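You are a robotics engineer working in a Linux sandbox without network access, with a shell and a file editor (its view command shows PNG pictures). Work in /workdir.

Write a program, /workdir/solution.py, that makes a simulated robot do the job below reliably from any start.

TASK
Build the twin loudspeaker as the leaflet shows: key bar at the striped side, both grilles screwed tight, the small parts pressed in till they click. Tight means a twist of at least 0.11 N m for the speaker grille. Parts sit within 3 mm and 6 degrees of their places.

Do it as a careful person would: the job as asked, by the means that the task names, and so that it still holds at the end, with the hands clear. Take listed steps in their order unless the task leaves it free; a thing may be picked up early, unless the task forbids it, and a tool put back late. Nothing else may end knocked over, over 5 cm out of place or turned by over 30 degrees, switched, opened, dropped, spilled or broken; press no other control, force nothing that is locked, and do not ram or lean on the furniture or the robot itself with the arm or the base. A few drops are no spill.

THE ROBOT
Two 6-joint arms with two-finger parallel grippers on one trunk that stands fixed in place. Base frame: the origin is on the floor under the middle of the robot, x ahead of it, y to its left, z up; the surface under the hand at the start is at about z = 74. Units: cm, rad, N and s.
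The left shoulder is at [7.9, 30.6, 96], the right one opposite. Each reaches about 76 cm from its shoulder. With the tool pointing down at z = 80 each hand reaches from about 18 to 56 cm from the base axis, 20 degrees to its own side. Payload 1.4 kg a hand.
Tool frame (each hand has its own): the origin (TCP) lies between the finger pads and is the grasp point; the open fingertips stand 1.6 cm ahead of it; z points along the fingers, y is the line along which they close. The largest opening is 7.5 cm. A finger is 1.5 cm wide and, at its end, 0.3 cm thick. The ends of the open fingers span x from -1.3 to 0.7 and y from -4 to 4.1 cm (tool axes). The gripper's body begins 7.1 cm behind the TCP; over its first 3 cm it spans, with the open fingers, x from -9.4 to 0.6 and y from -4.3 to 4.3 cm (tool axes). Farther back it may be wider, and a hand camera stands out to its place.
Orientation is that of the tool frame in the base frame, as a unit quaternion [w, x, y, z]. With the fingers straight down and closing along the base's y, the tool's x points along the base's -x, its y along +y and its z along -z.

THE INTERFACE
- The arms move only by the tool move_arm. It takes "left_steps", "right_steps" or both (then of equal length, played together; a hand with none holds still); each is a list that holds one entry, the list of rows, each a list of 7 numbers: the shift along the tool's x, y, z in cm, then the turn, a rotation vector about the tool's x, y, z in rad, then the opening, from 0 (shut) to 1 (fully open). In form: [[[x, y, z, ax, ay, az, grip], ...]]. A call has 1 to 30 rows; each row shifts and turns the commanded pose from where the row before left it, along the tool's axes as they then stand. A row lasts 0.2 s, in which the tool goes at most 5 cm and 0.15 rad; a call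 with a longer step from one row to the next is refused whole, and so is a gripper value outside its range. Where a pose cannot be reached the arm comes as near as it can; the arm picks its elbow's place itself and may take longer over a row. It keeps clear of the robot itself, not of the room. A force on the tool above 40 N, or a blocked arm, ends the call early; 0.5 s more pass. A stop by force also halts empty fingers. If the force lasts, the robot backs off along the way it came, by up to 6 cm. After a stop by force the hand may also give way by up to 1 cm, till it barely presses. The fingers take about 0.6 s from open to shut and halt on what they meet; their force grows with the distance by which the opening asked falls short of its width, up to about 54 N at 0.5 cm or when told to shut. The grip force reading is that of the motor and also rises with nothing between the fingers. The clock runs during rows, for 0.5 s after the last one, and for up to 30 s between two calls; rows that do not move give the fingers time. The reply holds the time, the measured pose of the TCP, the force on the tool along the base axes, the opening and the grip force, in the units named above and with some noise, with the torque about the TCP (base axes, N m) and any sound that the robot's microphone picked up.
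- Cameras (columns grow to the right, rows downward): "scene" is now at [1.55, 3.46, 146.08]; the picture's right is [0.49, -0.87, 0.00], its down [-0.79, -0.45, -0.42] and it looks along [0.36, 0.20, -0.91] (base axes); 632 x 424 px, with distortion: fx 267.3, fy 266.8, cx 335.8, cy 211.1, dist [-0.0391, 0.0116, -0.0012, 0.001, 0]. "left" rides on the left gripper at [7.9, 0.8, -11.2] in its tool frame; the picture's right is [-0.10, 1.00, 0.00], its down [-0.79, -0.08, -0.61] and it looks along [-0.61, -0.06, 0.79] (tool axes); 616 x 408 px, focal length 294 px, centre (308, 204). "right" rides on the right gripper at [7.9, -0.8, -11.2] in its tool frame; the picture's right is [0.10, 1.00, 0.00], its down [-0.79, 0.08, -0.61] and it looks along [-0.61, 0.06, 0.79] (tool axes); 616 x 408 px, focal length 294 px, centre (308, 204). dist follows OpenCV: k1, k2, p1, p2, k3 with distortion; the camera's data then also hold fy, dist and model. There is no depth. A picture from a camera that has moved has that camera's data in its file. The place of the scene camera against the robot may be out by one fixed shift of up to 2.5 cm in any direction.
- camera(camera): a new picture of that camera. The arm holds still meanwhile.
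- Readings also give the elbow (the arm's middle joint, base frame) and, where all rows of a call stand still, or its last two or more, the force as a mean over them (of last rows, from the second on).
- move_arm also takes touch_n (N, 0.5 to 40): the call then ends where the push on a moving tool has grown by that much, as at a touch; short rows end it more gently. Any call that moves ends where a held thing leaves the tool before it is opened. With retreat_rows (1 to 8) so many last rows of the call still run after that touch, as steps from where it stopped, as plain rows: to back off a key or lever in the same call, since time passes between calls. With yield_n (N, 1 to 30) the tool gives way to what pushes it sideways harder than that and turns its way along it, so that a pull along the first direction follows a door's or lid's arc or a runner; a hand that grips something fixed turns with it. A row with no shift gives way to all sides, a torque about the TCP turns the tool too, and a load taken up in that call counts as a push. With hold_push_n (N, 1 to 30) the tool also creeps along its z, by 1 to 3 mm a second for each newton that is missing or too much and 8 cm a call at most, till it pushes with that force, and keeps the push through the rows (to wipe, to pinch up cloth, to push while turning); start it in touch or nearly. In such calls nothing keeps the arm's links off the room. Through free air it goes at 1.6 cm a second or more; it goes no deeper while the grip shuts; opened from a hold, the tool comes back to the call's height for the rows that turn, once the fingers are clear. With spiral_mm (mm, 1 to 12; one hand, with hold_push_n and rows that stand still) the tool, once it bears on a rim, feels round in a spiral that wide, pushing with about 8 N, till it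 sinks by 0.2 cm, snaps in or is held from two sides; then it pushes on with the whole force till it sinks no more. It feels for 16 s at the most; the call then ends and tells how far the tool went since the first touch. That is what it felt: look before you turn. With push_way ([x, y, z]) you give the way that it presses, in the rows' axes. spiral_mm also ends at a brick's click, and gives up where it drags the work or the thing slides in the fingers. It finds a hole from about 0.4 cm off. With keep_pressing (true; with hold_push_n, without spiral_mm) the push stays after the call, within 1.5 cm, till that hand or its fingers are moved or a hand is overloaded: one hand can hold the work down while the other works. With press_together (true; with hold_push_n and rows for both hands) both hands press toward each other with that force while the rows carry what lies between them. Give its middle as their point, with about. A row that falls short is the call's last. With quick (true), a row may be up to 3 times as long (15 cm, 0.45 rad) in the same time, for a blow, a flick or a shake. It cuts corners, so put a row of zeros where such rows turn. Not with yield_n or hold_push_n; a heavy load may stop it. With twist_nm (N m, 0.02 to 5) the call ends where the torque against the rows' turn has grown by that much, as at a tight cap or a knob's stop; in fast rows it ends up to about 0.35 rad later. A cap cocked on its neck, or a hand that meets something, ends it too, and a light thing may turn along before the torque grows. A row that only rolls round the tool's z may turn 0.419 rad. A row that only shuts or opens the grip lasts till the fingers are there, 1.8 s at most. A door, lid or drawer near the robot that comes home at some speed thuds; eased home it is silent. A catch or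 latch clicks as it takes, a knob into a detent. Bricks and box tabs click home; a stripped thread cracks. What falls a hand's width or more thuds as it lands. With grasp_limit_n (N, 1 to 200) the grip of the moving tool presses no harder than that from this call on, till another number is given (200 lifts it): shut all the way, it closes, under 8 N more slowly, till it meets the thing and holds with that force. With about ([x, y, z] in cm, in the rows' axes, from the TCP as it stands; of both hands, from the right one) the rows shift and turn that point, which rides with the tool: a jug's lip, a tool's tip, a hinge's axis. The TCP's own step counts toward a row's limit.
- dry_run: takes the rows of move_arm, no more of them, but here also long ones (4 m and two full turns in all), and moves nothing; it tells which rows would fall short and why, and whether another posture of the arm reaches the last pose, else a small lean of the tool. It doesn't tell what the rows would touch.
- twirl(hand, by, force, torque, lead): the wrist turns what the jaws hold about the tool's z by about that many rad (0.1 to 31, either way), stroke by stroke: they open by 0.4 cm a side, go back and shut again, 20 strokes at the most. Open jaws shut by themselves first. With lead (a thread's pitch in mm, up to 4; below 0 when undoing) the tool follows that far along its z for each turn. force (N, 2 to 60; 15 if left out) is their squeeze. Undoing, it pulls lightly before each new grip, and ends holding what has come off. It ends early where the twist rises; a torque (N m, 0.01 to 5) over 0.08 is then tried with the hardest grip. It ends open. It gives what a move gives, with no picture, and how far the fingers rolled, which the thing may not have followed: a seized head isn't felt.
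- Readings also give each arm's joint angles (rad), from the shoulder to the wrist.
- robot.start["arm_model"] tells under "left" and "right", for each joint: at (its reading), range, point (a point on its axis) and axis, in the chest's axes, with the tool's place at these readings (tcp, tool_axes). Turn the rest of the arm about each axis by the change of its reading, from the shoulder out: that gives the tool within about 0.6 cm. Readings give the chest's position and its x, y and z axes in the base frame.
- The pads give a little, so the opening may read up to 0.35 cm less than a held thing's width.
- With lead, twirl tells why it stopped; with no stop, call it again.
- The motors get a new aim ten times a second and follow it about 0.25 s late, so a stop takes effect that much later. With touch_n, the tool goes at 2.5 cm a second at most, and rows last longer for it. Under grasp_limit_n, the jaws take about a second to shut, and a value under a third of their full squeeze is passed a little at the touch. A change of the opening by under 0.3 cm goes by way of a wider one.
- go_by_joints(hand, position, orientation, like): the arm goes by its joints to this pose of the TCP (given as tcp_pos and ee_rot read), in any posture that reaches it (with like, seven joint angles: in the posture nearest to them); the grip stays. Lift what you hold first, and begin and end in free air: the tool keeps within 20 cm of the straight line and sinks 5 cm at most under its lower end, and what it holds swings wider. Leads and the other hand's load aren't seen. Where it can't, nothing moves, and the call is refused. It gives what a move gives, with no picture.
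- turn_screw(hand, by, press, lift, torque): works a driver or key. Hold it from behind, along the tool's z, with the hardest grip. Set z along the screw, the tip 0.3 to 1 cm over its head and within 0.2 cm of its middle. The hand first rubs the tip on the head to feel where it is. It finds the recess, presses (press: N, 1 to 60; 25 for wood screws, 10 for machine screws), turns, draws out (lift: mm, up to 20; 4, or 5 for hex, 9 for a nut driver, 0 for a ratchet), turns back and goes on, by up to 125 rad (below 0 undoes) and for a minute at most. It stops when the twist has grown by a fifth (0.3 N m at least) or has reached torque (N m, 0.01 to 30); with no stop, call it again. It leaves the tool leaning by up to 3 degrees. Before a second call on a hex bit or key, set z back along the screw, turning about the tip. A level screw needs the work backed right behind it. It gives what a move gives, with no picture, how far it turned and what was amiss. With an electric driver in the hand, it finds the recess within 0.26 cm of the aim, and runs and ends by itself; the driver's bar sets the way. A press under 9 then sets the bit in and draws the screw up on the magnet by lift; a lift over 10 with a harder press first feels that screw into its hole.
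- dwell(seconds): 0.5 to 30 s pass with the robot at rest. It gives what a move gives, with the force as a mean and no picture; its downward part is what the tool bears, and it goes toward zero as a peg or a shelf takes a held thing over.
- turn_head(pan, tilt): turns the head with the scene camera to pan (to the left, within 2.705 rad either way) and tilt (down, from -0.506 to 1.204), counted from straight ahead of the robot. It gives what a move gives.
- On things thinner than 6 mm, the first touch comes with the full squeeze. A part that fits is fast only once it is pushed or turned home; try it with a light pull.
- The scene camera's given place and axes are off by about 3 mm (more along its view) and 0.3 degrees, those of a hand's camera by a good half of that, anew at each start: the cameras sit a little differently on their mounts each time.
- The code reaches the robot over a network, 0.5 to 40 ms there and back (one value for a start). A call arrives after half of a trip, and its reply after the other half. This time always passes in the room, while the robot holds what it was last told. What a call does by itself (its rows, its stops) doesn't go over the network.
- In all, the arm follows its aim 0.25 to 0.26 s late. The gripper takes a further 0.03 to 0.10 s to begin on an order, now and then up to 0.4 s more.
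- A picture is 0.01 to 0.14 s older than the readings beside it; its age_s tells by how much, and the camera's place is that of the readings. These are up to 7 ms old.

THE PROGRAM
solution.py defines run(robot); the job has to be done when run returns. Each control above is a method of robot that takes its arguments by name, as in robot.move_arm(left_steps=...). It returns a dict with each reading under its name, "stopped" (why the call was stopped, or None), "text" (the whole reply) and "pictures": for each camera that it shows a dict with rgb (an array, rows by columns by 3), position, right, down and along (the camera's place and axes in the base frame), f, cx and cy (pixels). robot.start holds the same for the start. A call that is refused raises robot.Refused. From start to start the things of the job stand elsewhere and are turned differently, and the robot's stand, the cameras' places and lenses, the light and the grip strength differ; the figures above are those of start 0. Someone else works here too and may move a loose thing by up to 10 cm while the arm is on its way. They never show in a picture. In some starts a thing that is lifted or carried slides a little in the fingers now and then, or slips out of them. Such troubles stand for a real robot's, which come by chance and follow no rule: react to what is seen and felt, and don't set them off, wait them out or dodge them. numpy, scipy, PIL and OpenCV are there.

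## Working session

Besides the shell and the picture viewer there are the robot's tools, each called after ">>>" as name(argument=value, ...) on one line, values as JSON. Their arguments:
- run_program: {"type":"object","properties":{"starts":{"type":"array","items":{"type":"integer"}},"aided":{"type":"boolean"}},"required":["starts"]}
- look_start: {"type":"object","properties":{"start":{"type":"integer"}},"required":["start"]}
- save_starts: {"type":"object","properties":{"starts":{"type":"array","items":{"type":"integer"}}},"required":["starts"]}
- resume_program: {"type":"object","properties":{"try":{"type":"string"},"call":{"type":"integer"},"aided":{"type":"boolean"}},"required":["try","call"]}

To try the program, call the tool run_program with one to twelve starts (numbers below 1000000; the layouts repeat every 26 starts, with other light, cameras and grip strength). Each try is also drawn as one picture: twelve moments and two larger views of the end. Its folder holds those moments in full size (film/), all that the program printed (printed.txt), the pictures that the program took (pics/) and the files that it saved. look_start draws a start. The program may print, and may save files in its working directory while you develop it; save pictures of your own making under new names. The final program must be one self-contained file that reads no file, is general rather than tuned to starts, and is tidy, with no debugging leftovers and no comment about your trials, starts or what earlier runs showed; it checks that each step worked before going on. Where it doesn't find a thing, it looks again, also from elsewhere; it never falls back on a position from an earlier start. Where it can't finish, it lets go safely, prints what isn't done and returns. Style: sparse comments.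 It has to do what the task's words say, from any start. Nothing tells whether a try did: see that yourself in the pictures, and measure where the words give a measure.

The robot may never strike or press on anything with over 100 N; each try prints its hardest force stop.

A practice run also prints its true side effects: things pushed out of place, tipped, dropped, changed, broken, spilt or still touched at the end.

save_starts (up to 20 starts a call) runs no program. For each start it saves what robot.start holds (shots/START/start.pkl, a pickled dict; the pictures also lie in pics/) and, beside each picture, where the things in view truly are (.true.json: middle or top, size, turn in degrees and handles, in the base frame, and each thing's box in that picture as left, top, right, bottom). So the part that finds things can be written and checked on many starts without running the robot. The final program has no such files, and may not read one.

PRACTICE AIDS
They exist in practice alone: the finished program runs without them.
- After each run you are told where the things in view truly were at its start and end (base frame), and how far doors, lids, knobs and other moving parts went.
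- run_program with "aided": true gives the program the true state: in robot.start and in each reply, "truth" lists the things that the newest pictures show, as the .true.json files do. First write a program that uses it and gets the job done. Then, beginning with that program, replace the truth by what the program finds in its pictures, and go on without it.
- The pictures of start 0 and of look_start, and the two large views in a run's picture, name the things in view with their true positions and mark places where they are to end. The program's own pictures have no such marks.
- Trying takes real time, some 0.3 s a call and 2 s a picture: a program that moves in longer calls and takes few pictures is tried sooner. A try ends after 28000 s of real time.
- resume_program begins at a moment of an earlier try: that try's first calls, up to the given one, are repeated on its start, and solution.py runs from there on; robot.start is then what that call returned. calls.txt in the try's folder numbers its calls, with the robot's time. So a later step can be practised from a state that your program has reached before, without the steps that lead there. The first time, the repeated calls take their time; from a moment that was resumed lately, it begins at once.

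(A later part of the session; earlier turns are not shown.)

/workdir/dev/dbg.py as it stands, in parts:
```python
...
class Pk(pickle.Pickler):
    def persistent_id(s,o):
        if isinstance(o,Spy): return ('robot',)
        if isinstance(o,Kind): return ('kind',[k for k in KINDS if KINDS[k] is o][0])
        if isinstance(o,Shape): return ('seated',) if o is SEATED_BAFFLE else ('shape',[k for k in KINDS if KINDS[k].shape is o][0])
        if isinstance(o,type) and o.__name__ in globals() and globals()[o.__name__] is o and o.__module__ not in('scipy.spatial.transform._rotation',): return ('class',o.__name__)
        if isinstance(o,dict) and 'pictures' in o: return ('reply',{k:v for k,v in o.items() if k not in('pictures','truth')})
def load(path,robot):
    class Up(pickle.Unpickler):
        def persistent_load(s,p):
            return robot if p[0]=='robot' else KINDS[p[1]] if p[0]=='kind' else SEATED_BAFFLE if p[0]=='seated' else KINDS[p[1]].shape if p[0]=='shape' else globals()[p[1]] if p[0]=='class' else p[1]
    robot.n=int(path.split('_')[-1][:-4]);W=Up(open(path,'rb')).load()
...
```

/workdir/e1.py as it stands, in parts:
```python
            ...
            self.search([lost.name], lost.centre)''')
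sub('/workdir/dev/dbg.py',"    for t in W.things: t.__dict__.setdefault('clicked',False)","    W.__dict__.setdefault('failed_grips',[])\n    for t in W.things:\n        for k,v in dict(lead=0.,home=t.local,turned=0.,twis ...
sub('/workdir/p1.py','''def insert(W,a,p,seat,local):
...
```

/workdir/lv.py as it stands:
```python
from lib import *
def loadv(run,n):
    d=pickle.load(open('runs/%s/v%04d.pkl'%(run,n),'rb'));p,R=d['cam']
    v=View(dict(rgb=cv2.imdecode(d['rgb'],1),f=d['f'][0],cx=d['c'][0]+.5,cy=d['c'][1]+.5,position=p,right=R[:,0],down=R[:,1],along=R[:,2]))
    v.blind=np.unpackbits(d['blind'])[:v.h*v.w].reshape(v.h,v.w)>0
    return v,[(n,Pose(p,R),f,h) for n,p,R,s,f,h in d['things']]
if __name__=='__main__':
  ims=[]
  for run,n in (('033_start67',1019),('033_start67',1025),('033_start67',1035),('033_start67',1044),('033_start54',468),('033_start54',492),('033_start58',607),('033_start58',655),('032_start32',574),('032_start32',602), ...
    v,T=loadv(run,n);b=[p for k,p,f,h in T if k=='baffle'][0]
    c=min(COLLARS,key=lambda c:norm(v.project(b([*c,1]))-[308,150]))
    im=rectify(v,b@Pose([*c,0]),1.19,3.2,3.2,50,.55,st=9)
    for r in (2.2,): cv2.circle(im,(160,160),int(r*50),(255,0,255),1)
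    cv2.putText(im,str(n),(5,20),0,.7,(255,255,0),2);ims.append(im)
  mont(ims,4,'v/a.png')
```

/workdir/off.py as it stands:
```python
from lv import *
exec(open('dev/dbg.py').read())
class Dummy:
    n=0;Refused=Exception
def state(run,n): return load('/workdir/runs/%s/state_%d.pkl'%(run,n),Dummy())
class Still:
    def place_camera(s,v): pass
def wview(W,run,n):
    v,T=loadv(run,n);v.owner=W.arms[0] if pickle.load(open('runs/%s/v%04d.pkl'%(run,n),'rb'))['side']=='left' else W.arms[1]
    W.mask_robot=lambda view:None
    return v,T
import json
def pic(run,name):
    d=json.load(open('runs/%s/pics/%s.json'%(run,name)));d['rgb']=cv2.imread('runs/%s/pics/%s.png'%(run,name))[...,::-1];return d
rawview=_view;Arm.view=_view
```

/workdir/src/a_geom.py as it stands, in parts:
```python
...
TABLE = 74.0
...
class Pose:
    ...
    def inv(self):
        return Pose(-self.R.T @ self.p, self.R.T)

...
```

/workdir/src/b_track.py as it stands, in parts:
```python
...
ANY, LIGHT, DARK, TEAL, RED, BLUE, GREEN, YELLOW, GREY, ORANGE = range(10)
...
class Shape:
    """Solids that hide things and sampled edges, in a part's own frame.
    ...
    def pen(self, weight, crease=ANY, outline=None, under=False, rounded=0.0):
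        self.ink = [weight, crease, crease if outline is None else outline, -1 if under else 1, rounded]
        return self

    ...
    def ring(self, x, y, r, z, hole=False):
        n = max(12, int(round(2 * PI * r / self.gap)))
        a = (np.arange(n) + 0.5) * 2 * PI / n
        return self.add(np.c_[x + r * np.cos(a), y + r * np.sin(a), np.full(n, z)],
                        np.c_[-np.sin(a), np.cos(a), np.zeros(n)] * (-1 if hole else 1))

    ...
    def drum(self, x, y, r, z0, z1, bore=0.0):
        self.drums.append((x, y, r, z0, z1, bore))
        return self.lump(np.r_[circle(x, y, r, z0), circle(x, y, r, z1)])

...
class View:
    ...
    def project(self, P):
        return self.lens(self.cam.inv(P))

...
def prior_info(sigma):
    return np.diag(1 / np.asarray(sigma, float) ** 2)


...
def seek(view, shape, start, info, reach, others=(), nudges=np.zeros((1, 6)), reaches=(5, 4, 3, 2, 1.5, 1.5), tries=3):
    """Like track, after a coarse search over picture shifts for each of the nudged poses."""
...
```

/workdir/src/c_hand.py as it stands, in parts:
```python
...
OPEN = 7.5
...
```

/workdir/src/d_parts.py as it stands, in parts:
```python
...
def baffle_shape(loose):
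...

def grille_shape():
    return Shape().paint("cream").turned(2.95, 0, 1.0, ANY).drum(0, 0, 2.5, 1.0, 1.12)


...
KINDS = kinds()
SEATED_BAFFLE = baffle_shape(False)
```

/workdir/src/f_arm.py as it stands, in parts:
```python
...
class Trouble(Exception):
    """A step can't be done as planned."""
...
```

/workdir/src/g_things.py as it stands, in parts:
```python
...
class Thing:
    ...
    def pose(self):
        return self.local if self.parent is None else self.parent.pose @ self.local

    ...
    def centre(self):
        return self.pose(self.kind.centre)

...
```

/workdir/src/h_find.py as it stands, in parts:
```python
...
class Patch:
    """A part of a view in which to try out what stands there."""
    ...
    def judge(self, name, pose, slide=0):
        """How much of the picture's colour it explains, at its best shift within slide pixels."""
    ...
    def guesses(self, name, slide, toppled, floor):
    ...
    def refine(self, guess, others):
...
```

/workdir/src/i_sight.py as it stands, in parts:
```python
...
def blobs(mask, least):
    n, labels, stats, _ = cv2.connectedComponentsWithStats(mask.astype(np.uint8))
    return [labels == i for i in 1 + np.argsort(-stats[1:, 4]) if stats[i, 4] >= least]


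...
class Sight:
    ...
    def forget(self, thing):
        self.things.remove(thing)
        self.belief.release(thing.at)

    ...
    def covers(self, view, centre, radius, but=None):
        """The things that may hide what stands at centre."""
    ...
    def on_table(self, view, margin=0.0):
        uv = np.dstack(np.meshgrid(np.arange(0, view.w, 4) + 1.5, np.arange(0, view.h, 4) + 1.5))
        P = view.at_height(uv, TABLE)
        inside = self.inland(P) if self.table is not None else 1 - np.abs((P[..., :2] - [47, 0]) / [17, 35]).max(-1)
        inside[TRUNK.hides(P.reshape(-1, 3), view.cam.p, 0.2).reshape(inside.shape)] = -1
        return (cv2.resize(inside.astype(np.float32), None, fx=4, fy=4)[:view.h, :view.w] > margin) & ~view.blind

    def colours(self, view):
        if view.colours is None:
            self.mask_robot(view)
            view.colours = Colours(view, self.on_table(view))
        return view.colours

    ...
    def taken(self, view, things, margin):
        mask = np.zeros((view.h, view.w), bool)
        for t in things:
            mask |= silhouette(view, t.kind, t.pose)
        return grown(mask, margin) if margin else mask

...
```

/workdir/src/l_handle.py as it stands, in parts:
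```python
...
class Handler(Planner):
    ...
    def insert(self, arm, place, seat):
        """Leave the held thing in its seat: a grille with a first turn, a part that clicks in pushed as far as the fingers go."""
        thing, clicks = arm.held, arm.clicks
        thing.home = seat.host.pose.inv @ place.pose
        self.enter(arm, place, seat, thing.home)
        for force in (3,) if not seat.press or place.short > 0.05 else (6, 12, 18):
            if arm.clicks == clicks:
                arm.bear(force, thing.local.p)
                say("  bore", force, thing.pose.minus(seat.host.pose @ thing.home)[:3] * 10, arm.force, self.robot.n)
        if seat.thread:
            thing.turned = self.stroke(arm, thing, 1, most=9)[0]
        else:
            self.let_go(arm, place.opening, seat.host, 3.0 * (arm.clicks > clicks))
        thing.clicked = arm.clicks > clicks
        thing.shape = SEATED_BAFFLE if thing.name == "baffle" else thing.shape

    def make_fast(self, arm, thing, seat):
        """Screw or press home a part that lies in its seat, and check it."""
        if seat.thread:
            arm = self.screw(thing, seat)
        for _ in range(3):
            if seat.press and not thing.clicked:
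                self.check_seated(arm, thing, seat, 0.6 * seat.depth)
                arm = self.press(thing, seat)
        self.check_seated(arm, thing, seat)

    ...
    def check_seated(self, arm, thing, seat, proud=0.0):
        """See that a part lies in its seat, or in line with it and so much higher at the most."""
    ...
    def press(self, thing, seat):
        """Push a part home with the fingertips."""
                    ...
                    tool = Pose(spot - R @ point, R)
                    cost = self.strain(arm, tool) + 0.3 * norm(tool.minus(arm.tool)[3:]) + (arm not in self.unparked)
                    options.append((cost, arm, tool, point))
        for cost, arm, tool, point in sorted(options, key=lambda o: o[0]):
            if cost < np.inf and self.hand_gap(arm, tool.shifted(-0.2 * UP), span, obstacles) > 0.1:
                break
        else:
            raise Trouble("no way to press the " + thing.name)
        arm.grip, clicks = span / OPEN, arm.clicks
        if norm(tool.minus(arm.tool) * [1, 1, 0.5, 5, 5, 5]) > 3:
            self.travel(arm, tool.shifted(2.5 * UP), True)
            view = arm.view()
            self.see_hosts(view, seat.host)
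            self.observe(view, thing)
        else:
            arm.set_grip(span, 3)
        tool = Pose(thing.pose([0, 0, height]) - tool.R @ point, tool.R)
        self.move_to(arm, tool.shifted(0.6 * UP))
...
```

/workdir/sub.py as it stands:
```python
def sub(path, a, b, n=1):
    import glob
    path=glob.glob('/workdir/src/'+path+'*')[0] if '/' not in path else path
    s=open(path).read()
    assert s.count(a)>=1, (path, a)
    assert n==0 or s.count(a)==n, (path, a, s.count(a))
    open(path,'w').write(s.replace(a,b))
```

```bash
cd /workdir; python - <<'E'
from sub import sub
sub('d_','''def grille_shape():''','''def seated_driver_shape():
    S = Shape(0.22).drum(0, 0, 1.28, 0, 2.31).drum(0, 0, 2.19, 2.31, 2.98, 1.95)
    return S.pen(1, LIGHT, ANY).ring(0, 0, 2.2, 3).pen(1, LIGHT).ring(0, 0, 1.94, 3, hole=True).pen(0.5).ring(0, 0, 0.69, 2.44)


def grille_shape():''')
sub('d_','SEATED_BAFFLE = baffle_shape(False)','SEATED = {"baffle": baffle_shape(False), "driver": seated_driver_shape()}')
sub('l_','thing.shape = SEATED_BAFFLE if thing.name == "baffle" else thing.shape','thing.shape = SEATED.get(thing.name, thing.shape)')
sub('l_','''        for _ in range(3):
            if seat.press and not thing.clicked:
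                self.check_seated(arm, thing, seat, 0.6 * seat.depth)
                arm = self.press(thing, seat)
''','''        for again in range(3 * bool(seat.press)):
            if not thing.clicked:
                self.check_seated(arm, thing, seat, 0.6 * seat.depth)
            elif again:
                break
            arm = self.press(thing, seat)
        if seat.press and not thing.clicked:
            raise Trouble("the %s doesn't click" % thing.name)
''')
sub('l_','''        arm.grip, clicks = span / OPEN, arm.clicks
''','''        arm.grip, clicks = span / OPEN, arm.clicks - thing.clicked
''')
sub('l_','''            if arm.clicks == clicks:
                low = seat.pose''','''            if arm.clicks <= clicks or force <= (13 if thing.clicked else 7):
                low = seat.pose''')
sub('/workdir/dev/dbg.py',"('seated',) if o is SEATED_BAFFLE else","('seated',[k for k in SEATED if SEATED[k] is o][0]) if any(o is s for s in SEATED.values()) else")
sub('/workdir/dev/dbg.py',"SEATED_BAFFLE if p[0]=='seated'","SEATED[(p+('baffle',))[1]] if p[0]=='seated'")
E
cat > q2.py <<'E'
from off import *
run='033_start42';W=state(run,477)
r=[t for t in W.things if t.name=='rivet' and abs(t.centre[1]-11.7)<1][0];W.forget(r)
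for n in [483,486,510,512,666,690,692,697]:
    v,T=wview(W,run,n)
    P=np.array([71.2,2.2,74.8]);uv=v.project(P)
    for t in W.things:
        if t.name=='knob': t.local=[p for k,p,f,h in T if k=='knob'][0]
    c=W.colours(v);hid=~W.on_table(v,1.5)|W.taken(v,W.things,2)
    scale=294/v.cam.inv(P)[2]
    m=(c.fore>.5)&~hid;yy,xx=np.mgrid[:v.h,:v.w];near=np.hypot(xx-uv[0],yy-uv[1])<1.6*scale
    print(n,'scale %.1f'%scale,[round(b.sum()/scale**2,2) for b in blobs(m&near,3)])
    w,u=np.nonzero(m&near)
    if not len(u): continue
    p=Patch(v,c,[u.mean(),w.mean()],int(1.25*1.6*scale)+12,hid)
    others=W.covers(v,P,3)
    G=p.guesses('rivet',8,False,TABLE)+p.guesses('rivet',8,True,TABLE)
    for tilt in (0,74,90,180):
        g=max([g for g in G if abs(np.degrees(g.pose.tilt)-tilt)<3],key=lambda g:g.score);h=p.refine(g,others)
        f=seek(v,KINDS['rivet'].shape,g.pose,prior_info([.5,.5,.06,.05,.05,.25]),int(.8*scale),others)
        k=p.judge('rivet',f.pose)
        print('   ',tilt,'score %.0f share %.2f -> %.0f %.2f match %.2f'%(g.score,g.share,h.score,h.share,h.match),'| seek',f,'%.0f %.2f'%(k.score,k.share),f.pose.p)
E
python q2.py
```

```text
483 scale 13.8 [np.float64(0.36), np.float64(0.19)]
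    0 score 1 share 0.00 -> 16 0.06 match 0.33 | seek match 0.45 of 51 16 0.08 [71.06  1.66 74.05]
    74 score 19 share 0.06 -> 13 0.04 match 0.43 | seek match 0.46 of 49 -11 -0.04 [70.78  1.84 74.26]
    90 score 14 share 0.04 -> 13 0.04 match 0.40 | seek match 0.47 of 55 -43 -0.10 [68.76  3.11 74.61]
    180 score 36 share 0.11 -> 38 0.12 match 0.52 | seek match 0.75 of 52 26 0.07 [70.25  2.44 75.93]
486 scale 9.0 [np.float64(0.29), np.float64(0.2)]
    0 score 5 share 0.03 -> 4 0.02 match 0.39 | seek match 0.51 of 33 -5 -0.03 [70.88  2.14 74.01]
    74 score 11 share 0.07 -> 10 0.06 match 0.35 | seek match 0.48 of 33 2 0.01 [69.22  2.79 74.25]
    90 score 12 share 0.17 -> 11 0.16 match 0.58 | seek match 0.74 of 11 11 0.32 [70.04  2.46 74.68]
    180 score 6 share 0.04 -> 7 0.04 match 0.53 | seek match 0.53 of 33 7 0.04 [70.89  2.16 75.9 ]
510 scale 11.3 [np.float64(0.4), np.float64(0.28)]
    0 score 53 share 0.16 -> 49 0.16 match 0.43 | seek match 0.43 of 49 20 0.06 [69.39  3.86 73.98]
    74 score 63 share 0.23 -> 62 0.22 match 0.59 | seek match 0.59 of 43 63 0.22 [71.23  0.92 74.29]
    90 score 65 share 0.22 -> 62 0.22 match 0.46 | seek match 0.49 of 46 56 0.18 [69.36  3.96 74.67]
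    180 score 64 share 0.21 -> 63 0.21 match 0.55 | seek match 0.66 of 46 55 0.18 [70.22  2.53 75.9 ]
512 scale 11.7 [np.float64(0.48), np.float64(0.17)]
    0 score 16 share 0.05 -> 16 0.05 match 0.28 | seek match 0.43 of 45 7 0.02 [70.81  2.51 74.04]
    74 score 33 share 0.12 -> 30 0.11 match 0.35 | seek match 0.47 of 42 -7 -0.02 [68.48  2.71 74.26]
    90 score 35 share 0.13 -> 37 0.15 match 0.47 | seek match 0.47 of 41 37 0.15 [71.7   0.91 74.69]
    180 score 41 share 0.15 -> 39 0.15 match 0.44 | seek match 0.70 of 43 38 0.14 [70.29  2.47 75.89]
666 scale 8.6 [np.float64(0.3), np.float64(0.08)]
    0 score 7 share 0.11 -> 5 0.08 match 0.50 | seek match 0.55 of 30 5 0.05 [70.49  3.65 73.98]
    74 score 11 share 0.12 -> 9 0.08 match 0.61 | seek match 0.65 of 16 7 0.12 [70.8   3.07 74.28]
    90 score 13 share 0.20 -> 11 0.14 match 0.71 | seek match 0.81 of 16 9 0.18 [70.19  2.35 74.68]
    180 score 12 share 0.11 -> 12 0.12 match 0.67 | seek match 0.81 of 29 4 0.03 [70.3   2.85 75.88]
690 scale 9.3 [np.float64(0.5), np.float64(0.3)]
    0 score 27 share 0.14 -> 22 0.11 match 0.40 | seek match 0.47 of 39 22 0.11 [69.27  3.03 74.  ]
    74 score 34 share 0.20 -> 36 0.21 match 0.59 | seek match 0.57 of 33 36 0.21 [71.98  1.8  74.29]
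    90 score 37 share 0.24 -> 36 0.24 match 0.48 | seek match 0.53 of 18 10 0.14 [68.04  1.52 74.67]
    180 score 32 share 0.17 -> 31 0.17 match 0.69 | seek match 0.69 of 34 31 0.17 [70.27  2.6  75.9 ]
692 scale 11.5 [np.float64(0.51), np.float64(0.33)]
    0 score 33 share 0.17 -> 32 0.16 match 0.45 | seek match 0.51 of 41 28 0.35 [72.01  1.77 74.03]
    74 score 47 share 0.24 -> 45 0.24 match 0.43 | seek match 0.53 of 34 6 0.03 [69.93  2.02 74.29]
    90 score 47 share 0.20 -> 35 0.14 match 0.35 | seek match 0.50 of 41 15 0.07 [70.09  2.58 74.71]
    180 score 59 share 0.26 -> 57 0.27 match 0.58 | seek match 0.75 of 35 51 0.21 [70.34  2.58 75.9 ]
697 scale 10.2 [np.float64(0.19), np.float64(0.12)]
    0 score 1 share 0.01 -> 1 0.01 match 0.50 | seek match 0.57 of 36 -6 -0.10 [71.97  3.12 74.01]
    74 score 10 share 0.19 -> 6 0.08 match 0.64 | seek match 0.72 of 14 -11 -0.19 [70.2   2.02 74.26]
    90 score 14 share 0.30 -> 13 0.25 match 0.77 | seek match 0.92 of 10 -0 -0.00 [70.59  2.65 74.69]
    180 score 6 share 0.04 -> 4 0.03 match 0.57 | seek match 0.86 of 27 -5 -0.03 [70.32  2.76 75.91]
```

```bash
cd /workdir && ls && wc -l src/* dev/* && cat mk.sh && cat dev/t2.py && cat dev/dbg.py
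```

```text
__pycache__
a_.py
aims.py
an.sh
cal.py
cal1.py
cal2.py
cal20.pkl
cal25.pkl
cal3.py
cal4.py
col.py
col2.py
crops.py
data.py
depth.py
dev
e1.py
f1.py
f2.py
f3.py
fit_case.py
fit_finger.py
fit_knob.py
fit_parts.py
fit_pins.py
fit_pins2.py
fit_pins3.py
grid.py
idt.py
k1.py
k2.py
k3.py
kc.py
kn.py
lagchk.py
lg.sh
lib.py
lv.py
mk.sh
mont.py
off.py
ov.py
p1.py
p2.py
p3.py
pics
pin.py
q1.py
q10.py
q2.py
q3.py
q4.py
q5.py
q6.py
q7.py
q8.py
q9.py
runs
shots
side.py
solution.py
src
start0
sub.py
sv.py
t1.py
truths.py
v
zo.py
zz.py
   151 src/a_geom.py
   339 src/b_track.py
    60 src/c_hand.py
   195 src/d_parts.py
    78 src/e_belief.py
   285 src/f_arm.py
   108 src/g_things.py
   173 src/h_find.py
   157 src/i_sight.py
   303 src/j_motion.py
   280 src/k_plan.py
   460 src/l_handle.py
   284 src/m_job.py
    80 dev/base0.py
    81 dev/dbg.py
    12 dev/t1.py
    11 dev/t2.py
    18 dev/t3.py
    37 dev/t4.py
    25 dev/t5.py
    62 dev/t_collect.py
    22 dev/t_servo.py
    17 dev/t_survey.py
  3238 total
#!/bin/bash
# concatenate src (+ an optional dev file that overrides run) into solution.py
cat src/*.py "$@" > solution.py; python -m py_compile solution.py
def run(robot):
    robot=Spy(robot);W=Job(robot)
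    try:
        W.get_ready();print(W.things)
        print({k:len(W.named(k))-K.count for k,K in KINDS.items() if len(W.named(k))!=K.count});save(W,'inspected')
        W.attempt(W.bring_case);save(W,'case')
        for seat in W.plan:
            W.attempt(W.fit,seat);save(W,seat.name)
        W.finish();save(W,'end')
    except Exception: traceback.print_exc();save(W,'failed')
    flush()

import pickle,time,traceback,os
np.set_printoptions(precision=2,suppress=True,linewidth=190)
say=print
NAME={'push rivet':'rivet','speaker grille':'grille','speaker driver':'driver','bass tube':'tube','radio module':'radio','amplifier board':'amplifier','tweeter':'tweeter','red button':'red','yellow button':'yellow','white button':'white','damping pad':'pad','battery pack':'battery','speaker case':'case','baffle plate':'baffle','volume knob':'knob'}
class Spy:
    def __init__(s,robot,n=0): s.r=robot;s.n=n;s.start=robot.start;s.Refused=robot.Refused;s.log=[];s.truth=robot.start.get('truth',[]);s.W=None
    def __getattr__(s,k):
        f=getattr(s.r,k)
        def g(**kw):
            flush();s.n+=1;r=f(**kw)
            if 'truth' in r: s.truth=r['truth']
            if k!='camera':
                lines=[l for l in r['text'].split('\n') if l.strip() and not l.startswith(('clock','left_','right_','chest','head pan','truth','stops so far')) and 'joints allow' not in l]
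                if lines: print('  #%d'%s.n,k,' | '.join(lines)[:400])
                s.log.append((s.n,k,{a:b for a,b in kw.items() if 'steps' not in a},{a:b for a,b in r.items() if a not in('pictures','text','truth')}))
            return r
        return g
    def __getstate__(s): return {'n':s.n}
    def __setstate__(s,d): s.__dict__.update(d)
VIEWS=[];AIMS=[]
_view=Arm.view
def _v(self,pic=None):
    flush();v=_view(self,pic);VIEWS.append((self.robot.n,v,self.belief));return v
Arm.view=_v
_play=Arm.play
def _p(self,path,*a,**k):
    flush();ok=_play(self,path,*a,**k);AIMS.append((self.robot.n,self.side,ok,self.aim.copy(),self.q.copy(),self.bias.copy(),self.force.copy(),np.array(self.reply[self.side+'_ft_torque'])));return ok
Arm.play=_p
_rs=Arm.resync
def _r(self,q):
    a=self.q.copy();_rs(self,q);AIMS.append((self.robot.n,self.side,2,self.aim.copy(),self.q.copy(),self.bias.copy(),self.force.copy(),np.array(self.reply[self.side+'_ft_torque'])))
Arm.resync=_r
def flush():
    while VIEWS:
        n,v,B=VIEWS.pop();k=1.5
        pickle.dump(dict(cam=(v.cam.p,v.cam.R),blind=np.packbits(v.blind),rgb=cv2.imencode('.png',v.rgb)[1],f=v.f,c=v.c,dist=v.dist,side=getattr(v.owner,'side','head'),
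            things=[(t.name,t.pose.p,t.pose.R,t.sure,t.fitted,isinstance(t.parent,Arm)) for t in B.things]),open('v%04d.pkl'%n,'wb'))
        im=cv2.resize((255*(v.rgb/255.)**.75).astype(np.uint8),None,fx=k,fy=k,interpolation=cv2.INTER_CUBIC)
        for t in B.things:
            if t.name=='leaflet' or norm(t.centre-v.cam.p)>42: continue
            for u in v.outline(t.shape,t.pose,[(o.shape,o.pose,-.012) for o in B.things if o is not t and o.name in('case','baffle') and norm(o.centre-t.centre)<25])[1][::2]:
                cv2.circle(im,tuple(np.rint(((u+.5)*k-.5)*8).astype(int)),5,(255,0,255) if t.sure else (255,140,0),-1,cv2.LINE_AA,3)
        im=im[:450][::-1,::-1].copy();cv2.putText(im,str(n),(5,20),0,.7,(255,255,0),2)
        cv2.imwrite('o%04d.jpg'%n,im[...,::-1],[1,88])
def compare(W,truth,names=None):
    out=[]
    for t in truth:
        n=NAME.get(t['name'],t['name']);c=[u for u in W.things if u.name==n]
        if names and n not in names: continue
        if not c: out.append(n+' none');continue
        def mid(u): H=u.kind.hull;return u.pose((H.min(0)+H.max(0))/2)
        u=min(c,key=lambda u:norm(mid(u)-t['centre']));per=u.kind.period
        out.append('%s %s%s'%(n[:4],np.round((mid(u)-t['centre'])*10).astype(int),' %.0f'%np.degrees(wrap(u.pose.yaw-np.radians(t['yaw']),per)) if per else ''))
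    return '; '.join(out)
import io
class Pk(pickle.Pickler):
    def persistent_id(s,o):
        if isinstance(o,Spy): return ('robot',)
        if isinstance(o,Kind): return ('kind',[k for k in KINDS if KINDS[k] is o][0])
        if isinstance(o,Shape): return ('seated',[k for k in SEATED if SEATED[k] is o][0]) if any(o is s for s in SEATED.values()) else ('shape',[k for k in KINDS if KINDS[k].shape is o][0])
        if isinstance(o,type) and o.__name__ in globals() and globals()[o.__name__] is o and o.__module__ not in('scipy.spatial.transform._rotation',): return ('class',o.__name__)
        if isinstance(o,dict) and 'pictures' in o: return ('reply',{k:v for k,v in o.items() if k not in('pictures','truth')})
def load(path,robot):
    class Up(pickle.Unpickler):
        def persistent_load(s,p):
            return robot if p[0]=='robot' else KINDS[p[1]] if p[0]=='kind' else SEATED[(p+('baffle',))[1]] if p[0]=='seated' else KINDS[p[1]].shape if p[0]=='shape' else globals()[p[1]] if p[0]=='class' else p[1]
    robot.n=int(path.split('_')[-1][:-4]);W=Up(open(path,'rb')).load()
    if int(path.split('runs/')[1][:3])<35:
        for a in W.arms: a.told=[]
    for a in W.arms: a.__dict__.setdefault('adrift',False);a.__dict__.setdefault('hold',None);a.__dict__.setdefault('clicks',0);a.__dict__.setdefault('drag',np.zeros(6))
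    W.__dict__.setdefault('failed_grips',[])
    for t in W.things:
        for k,v in dict(lead=0.,home=t.local,turned=0.,twists=[]).items(): t.__dict__.setdefault(k,v)
    for t in W.things: t.__dict__.setdefault('clicked',False);t.__dict__.setdefault('astray',False)
    W.__dict__.setdefault('unseen',np.full(len(CELLS),.2));W.arms[0].body,W.arms[0].room=body_points('left');W.arms[1].body,W.arms[1].room=body_points('right')
    return W
def save(W,tag):
    flush();r=W.robot
    pickle.dump(AIMS,open('aims.pkl','wb'));Pk(open('state_%d.pkl'%r.n,'wb')).dump(W);print('== state',tag,'after call',r.n,'real %.0f s, cpu %.0f'%(time.time()-T0,time.process_time()))
T0=time.time()
```

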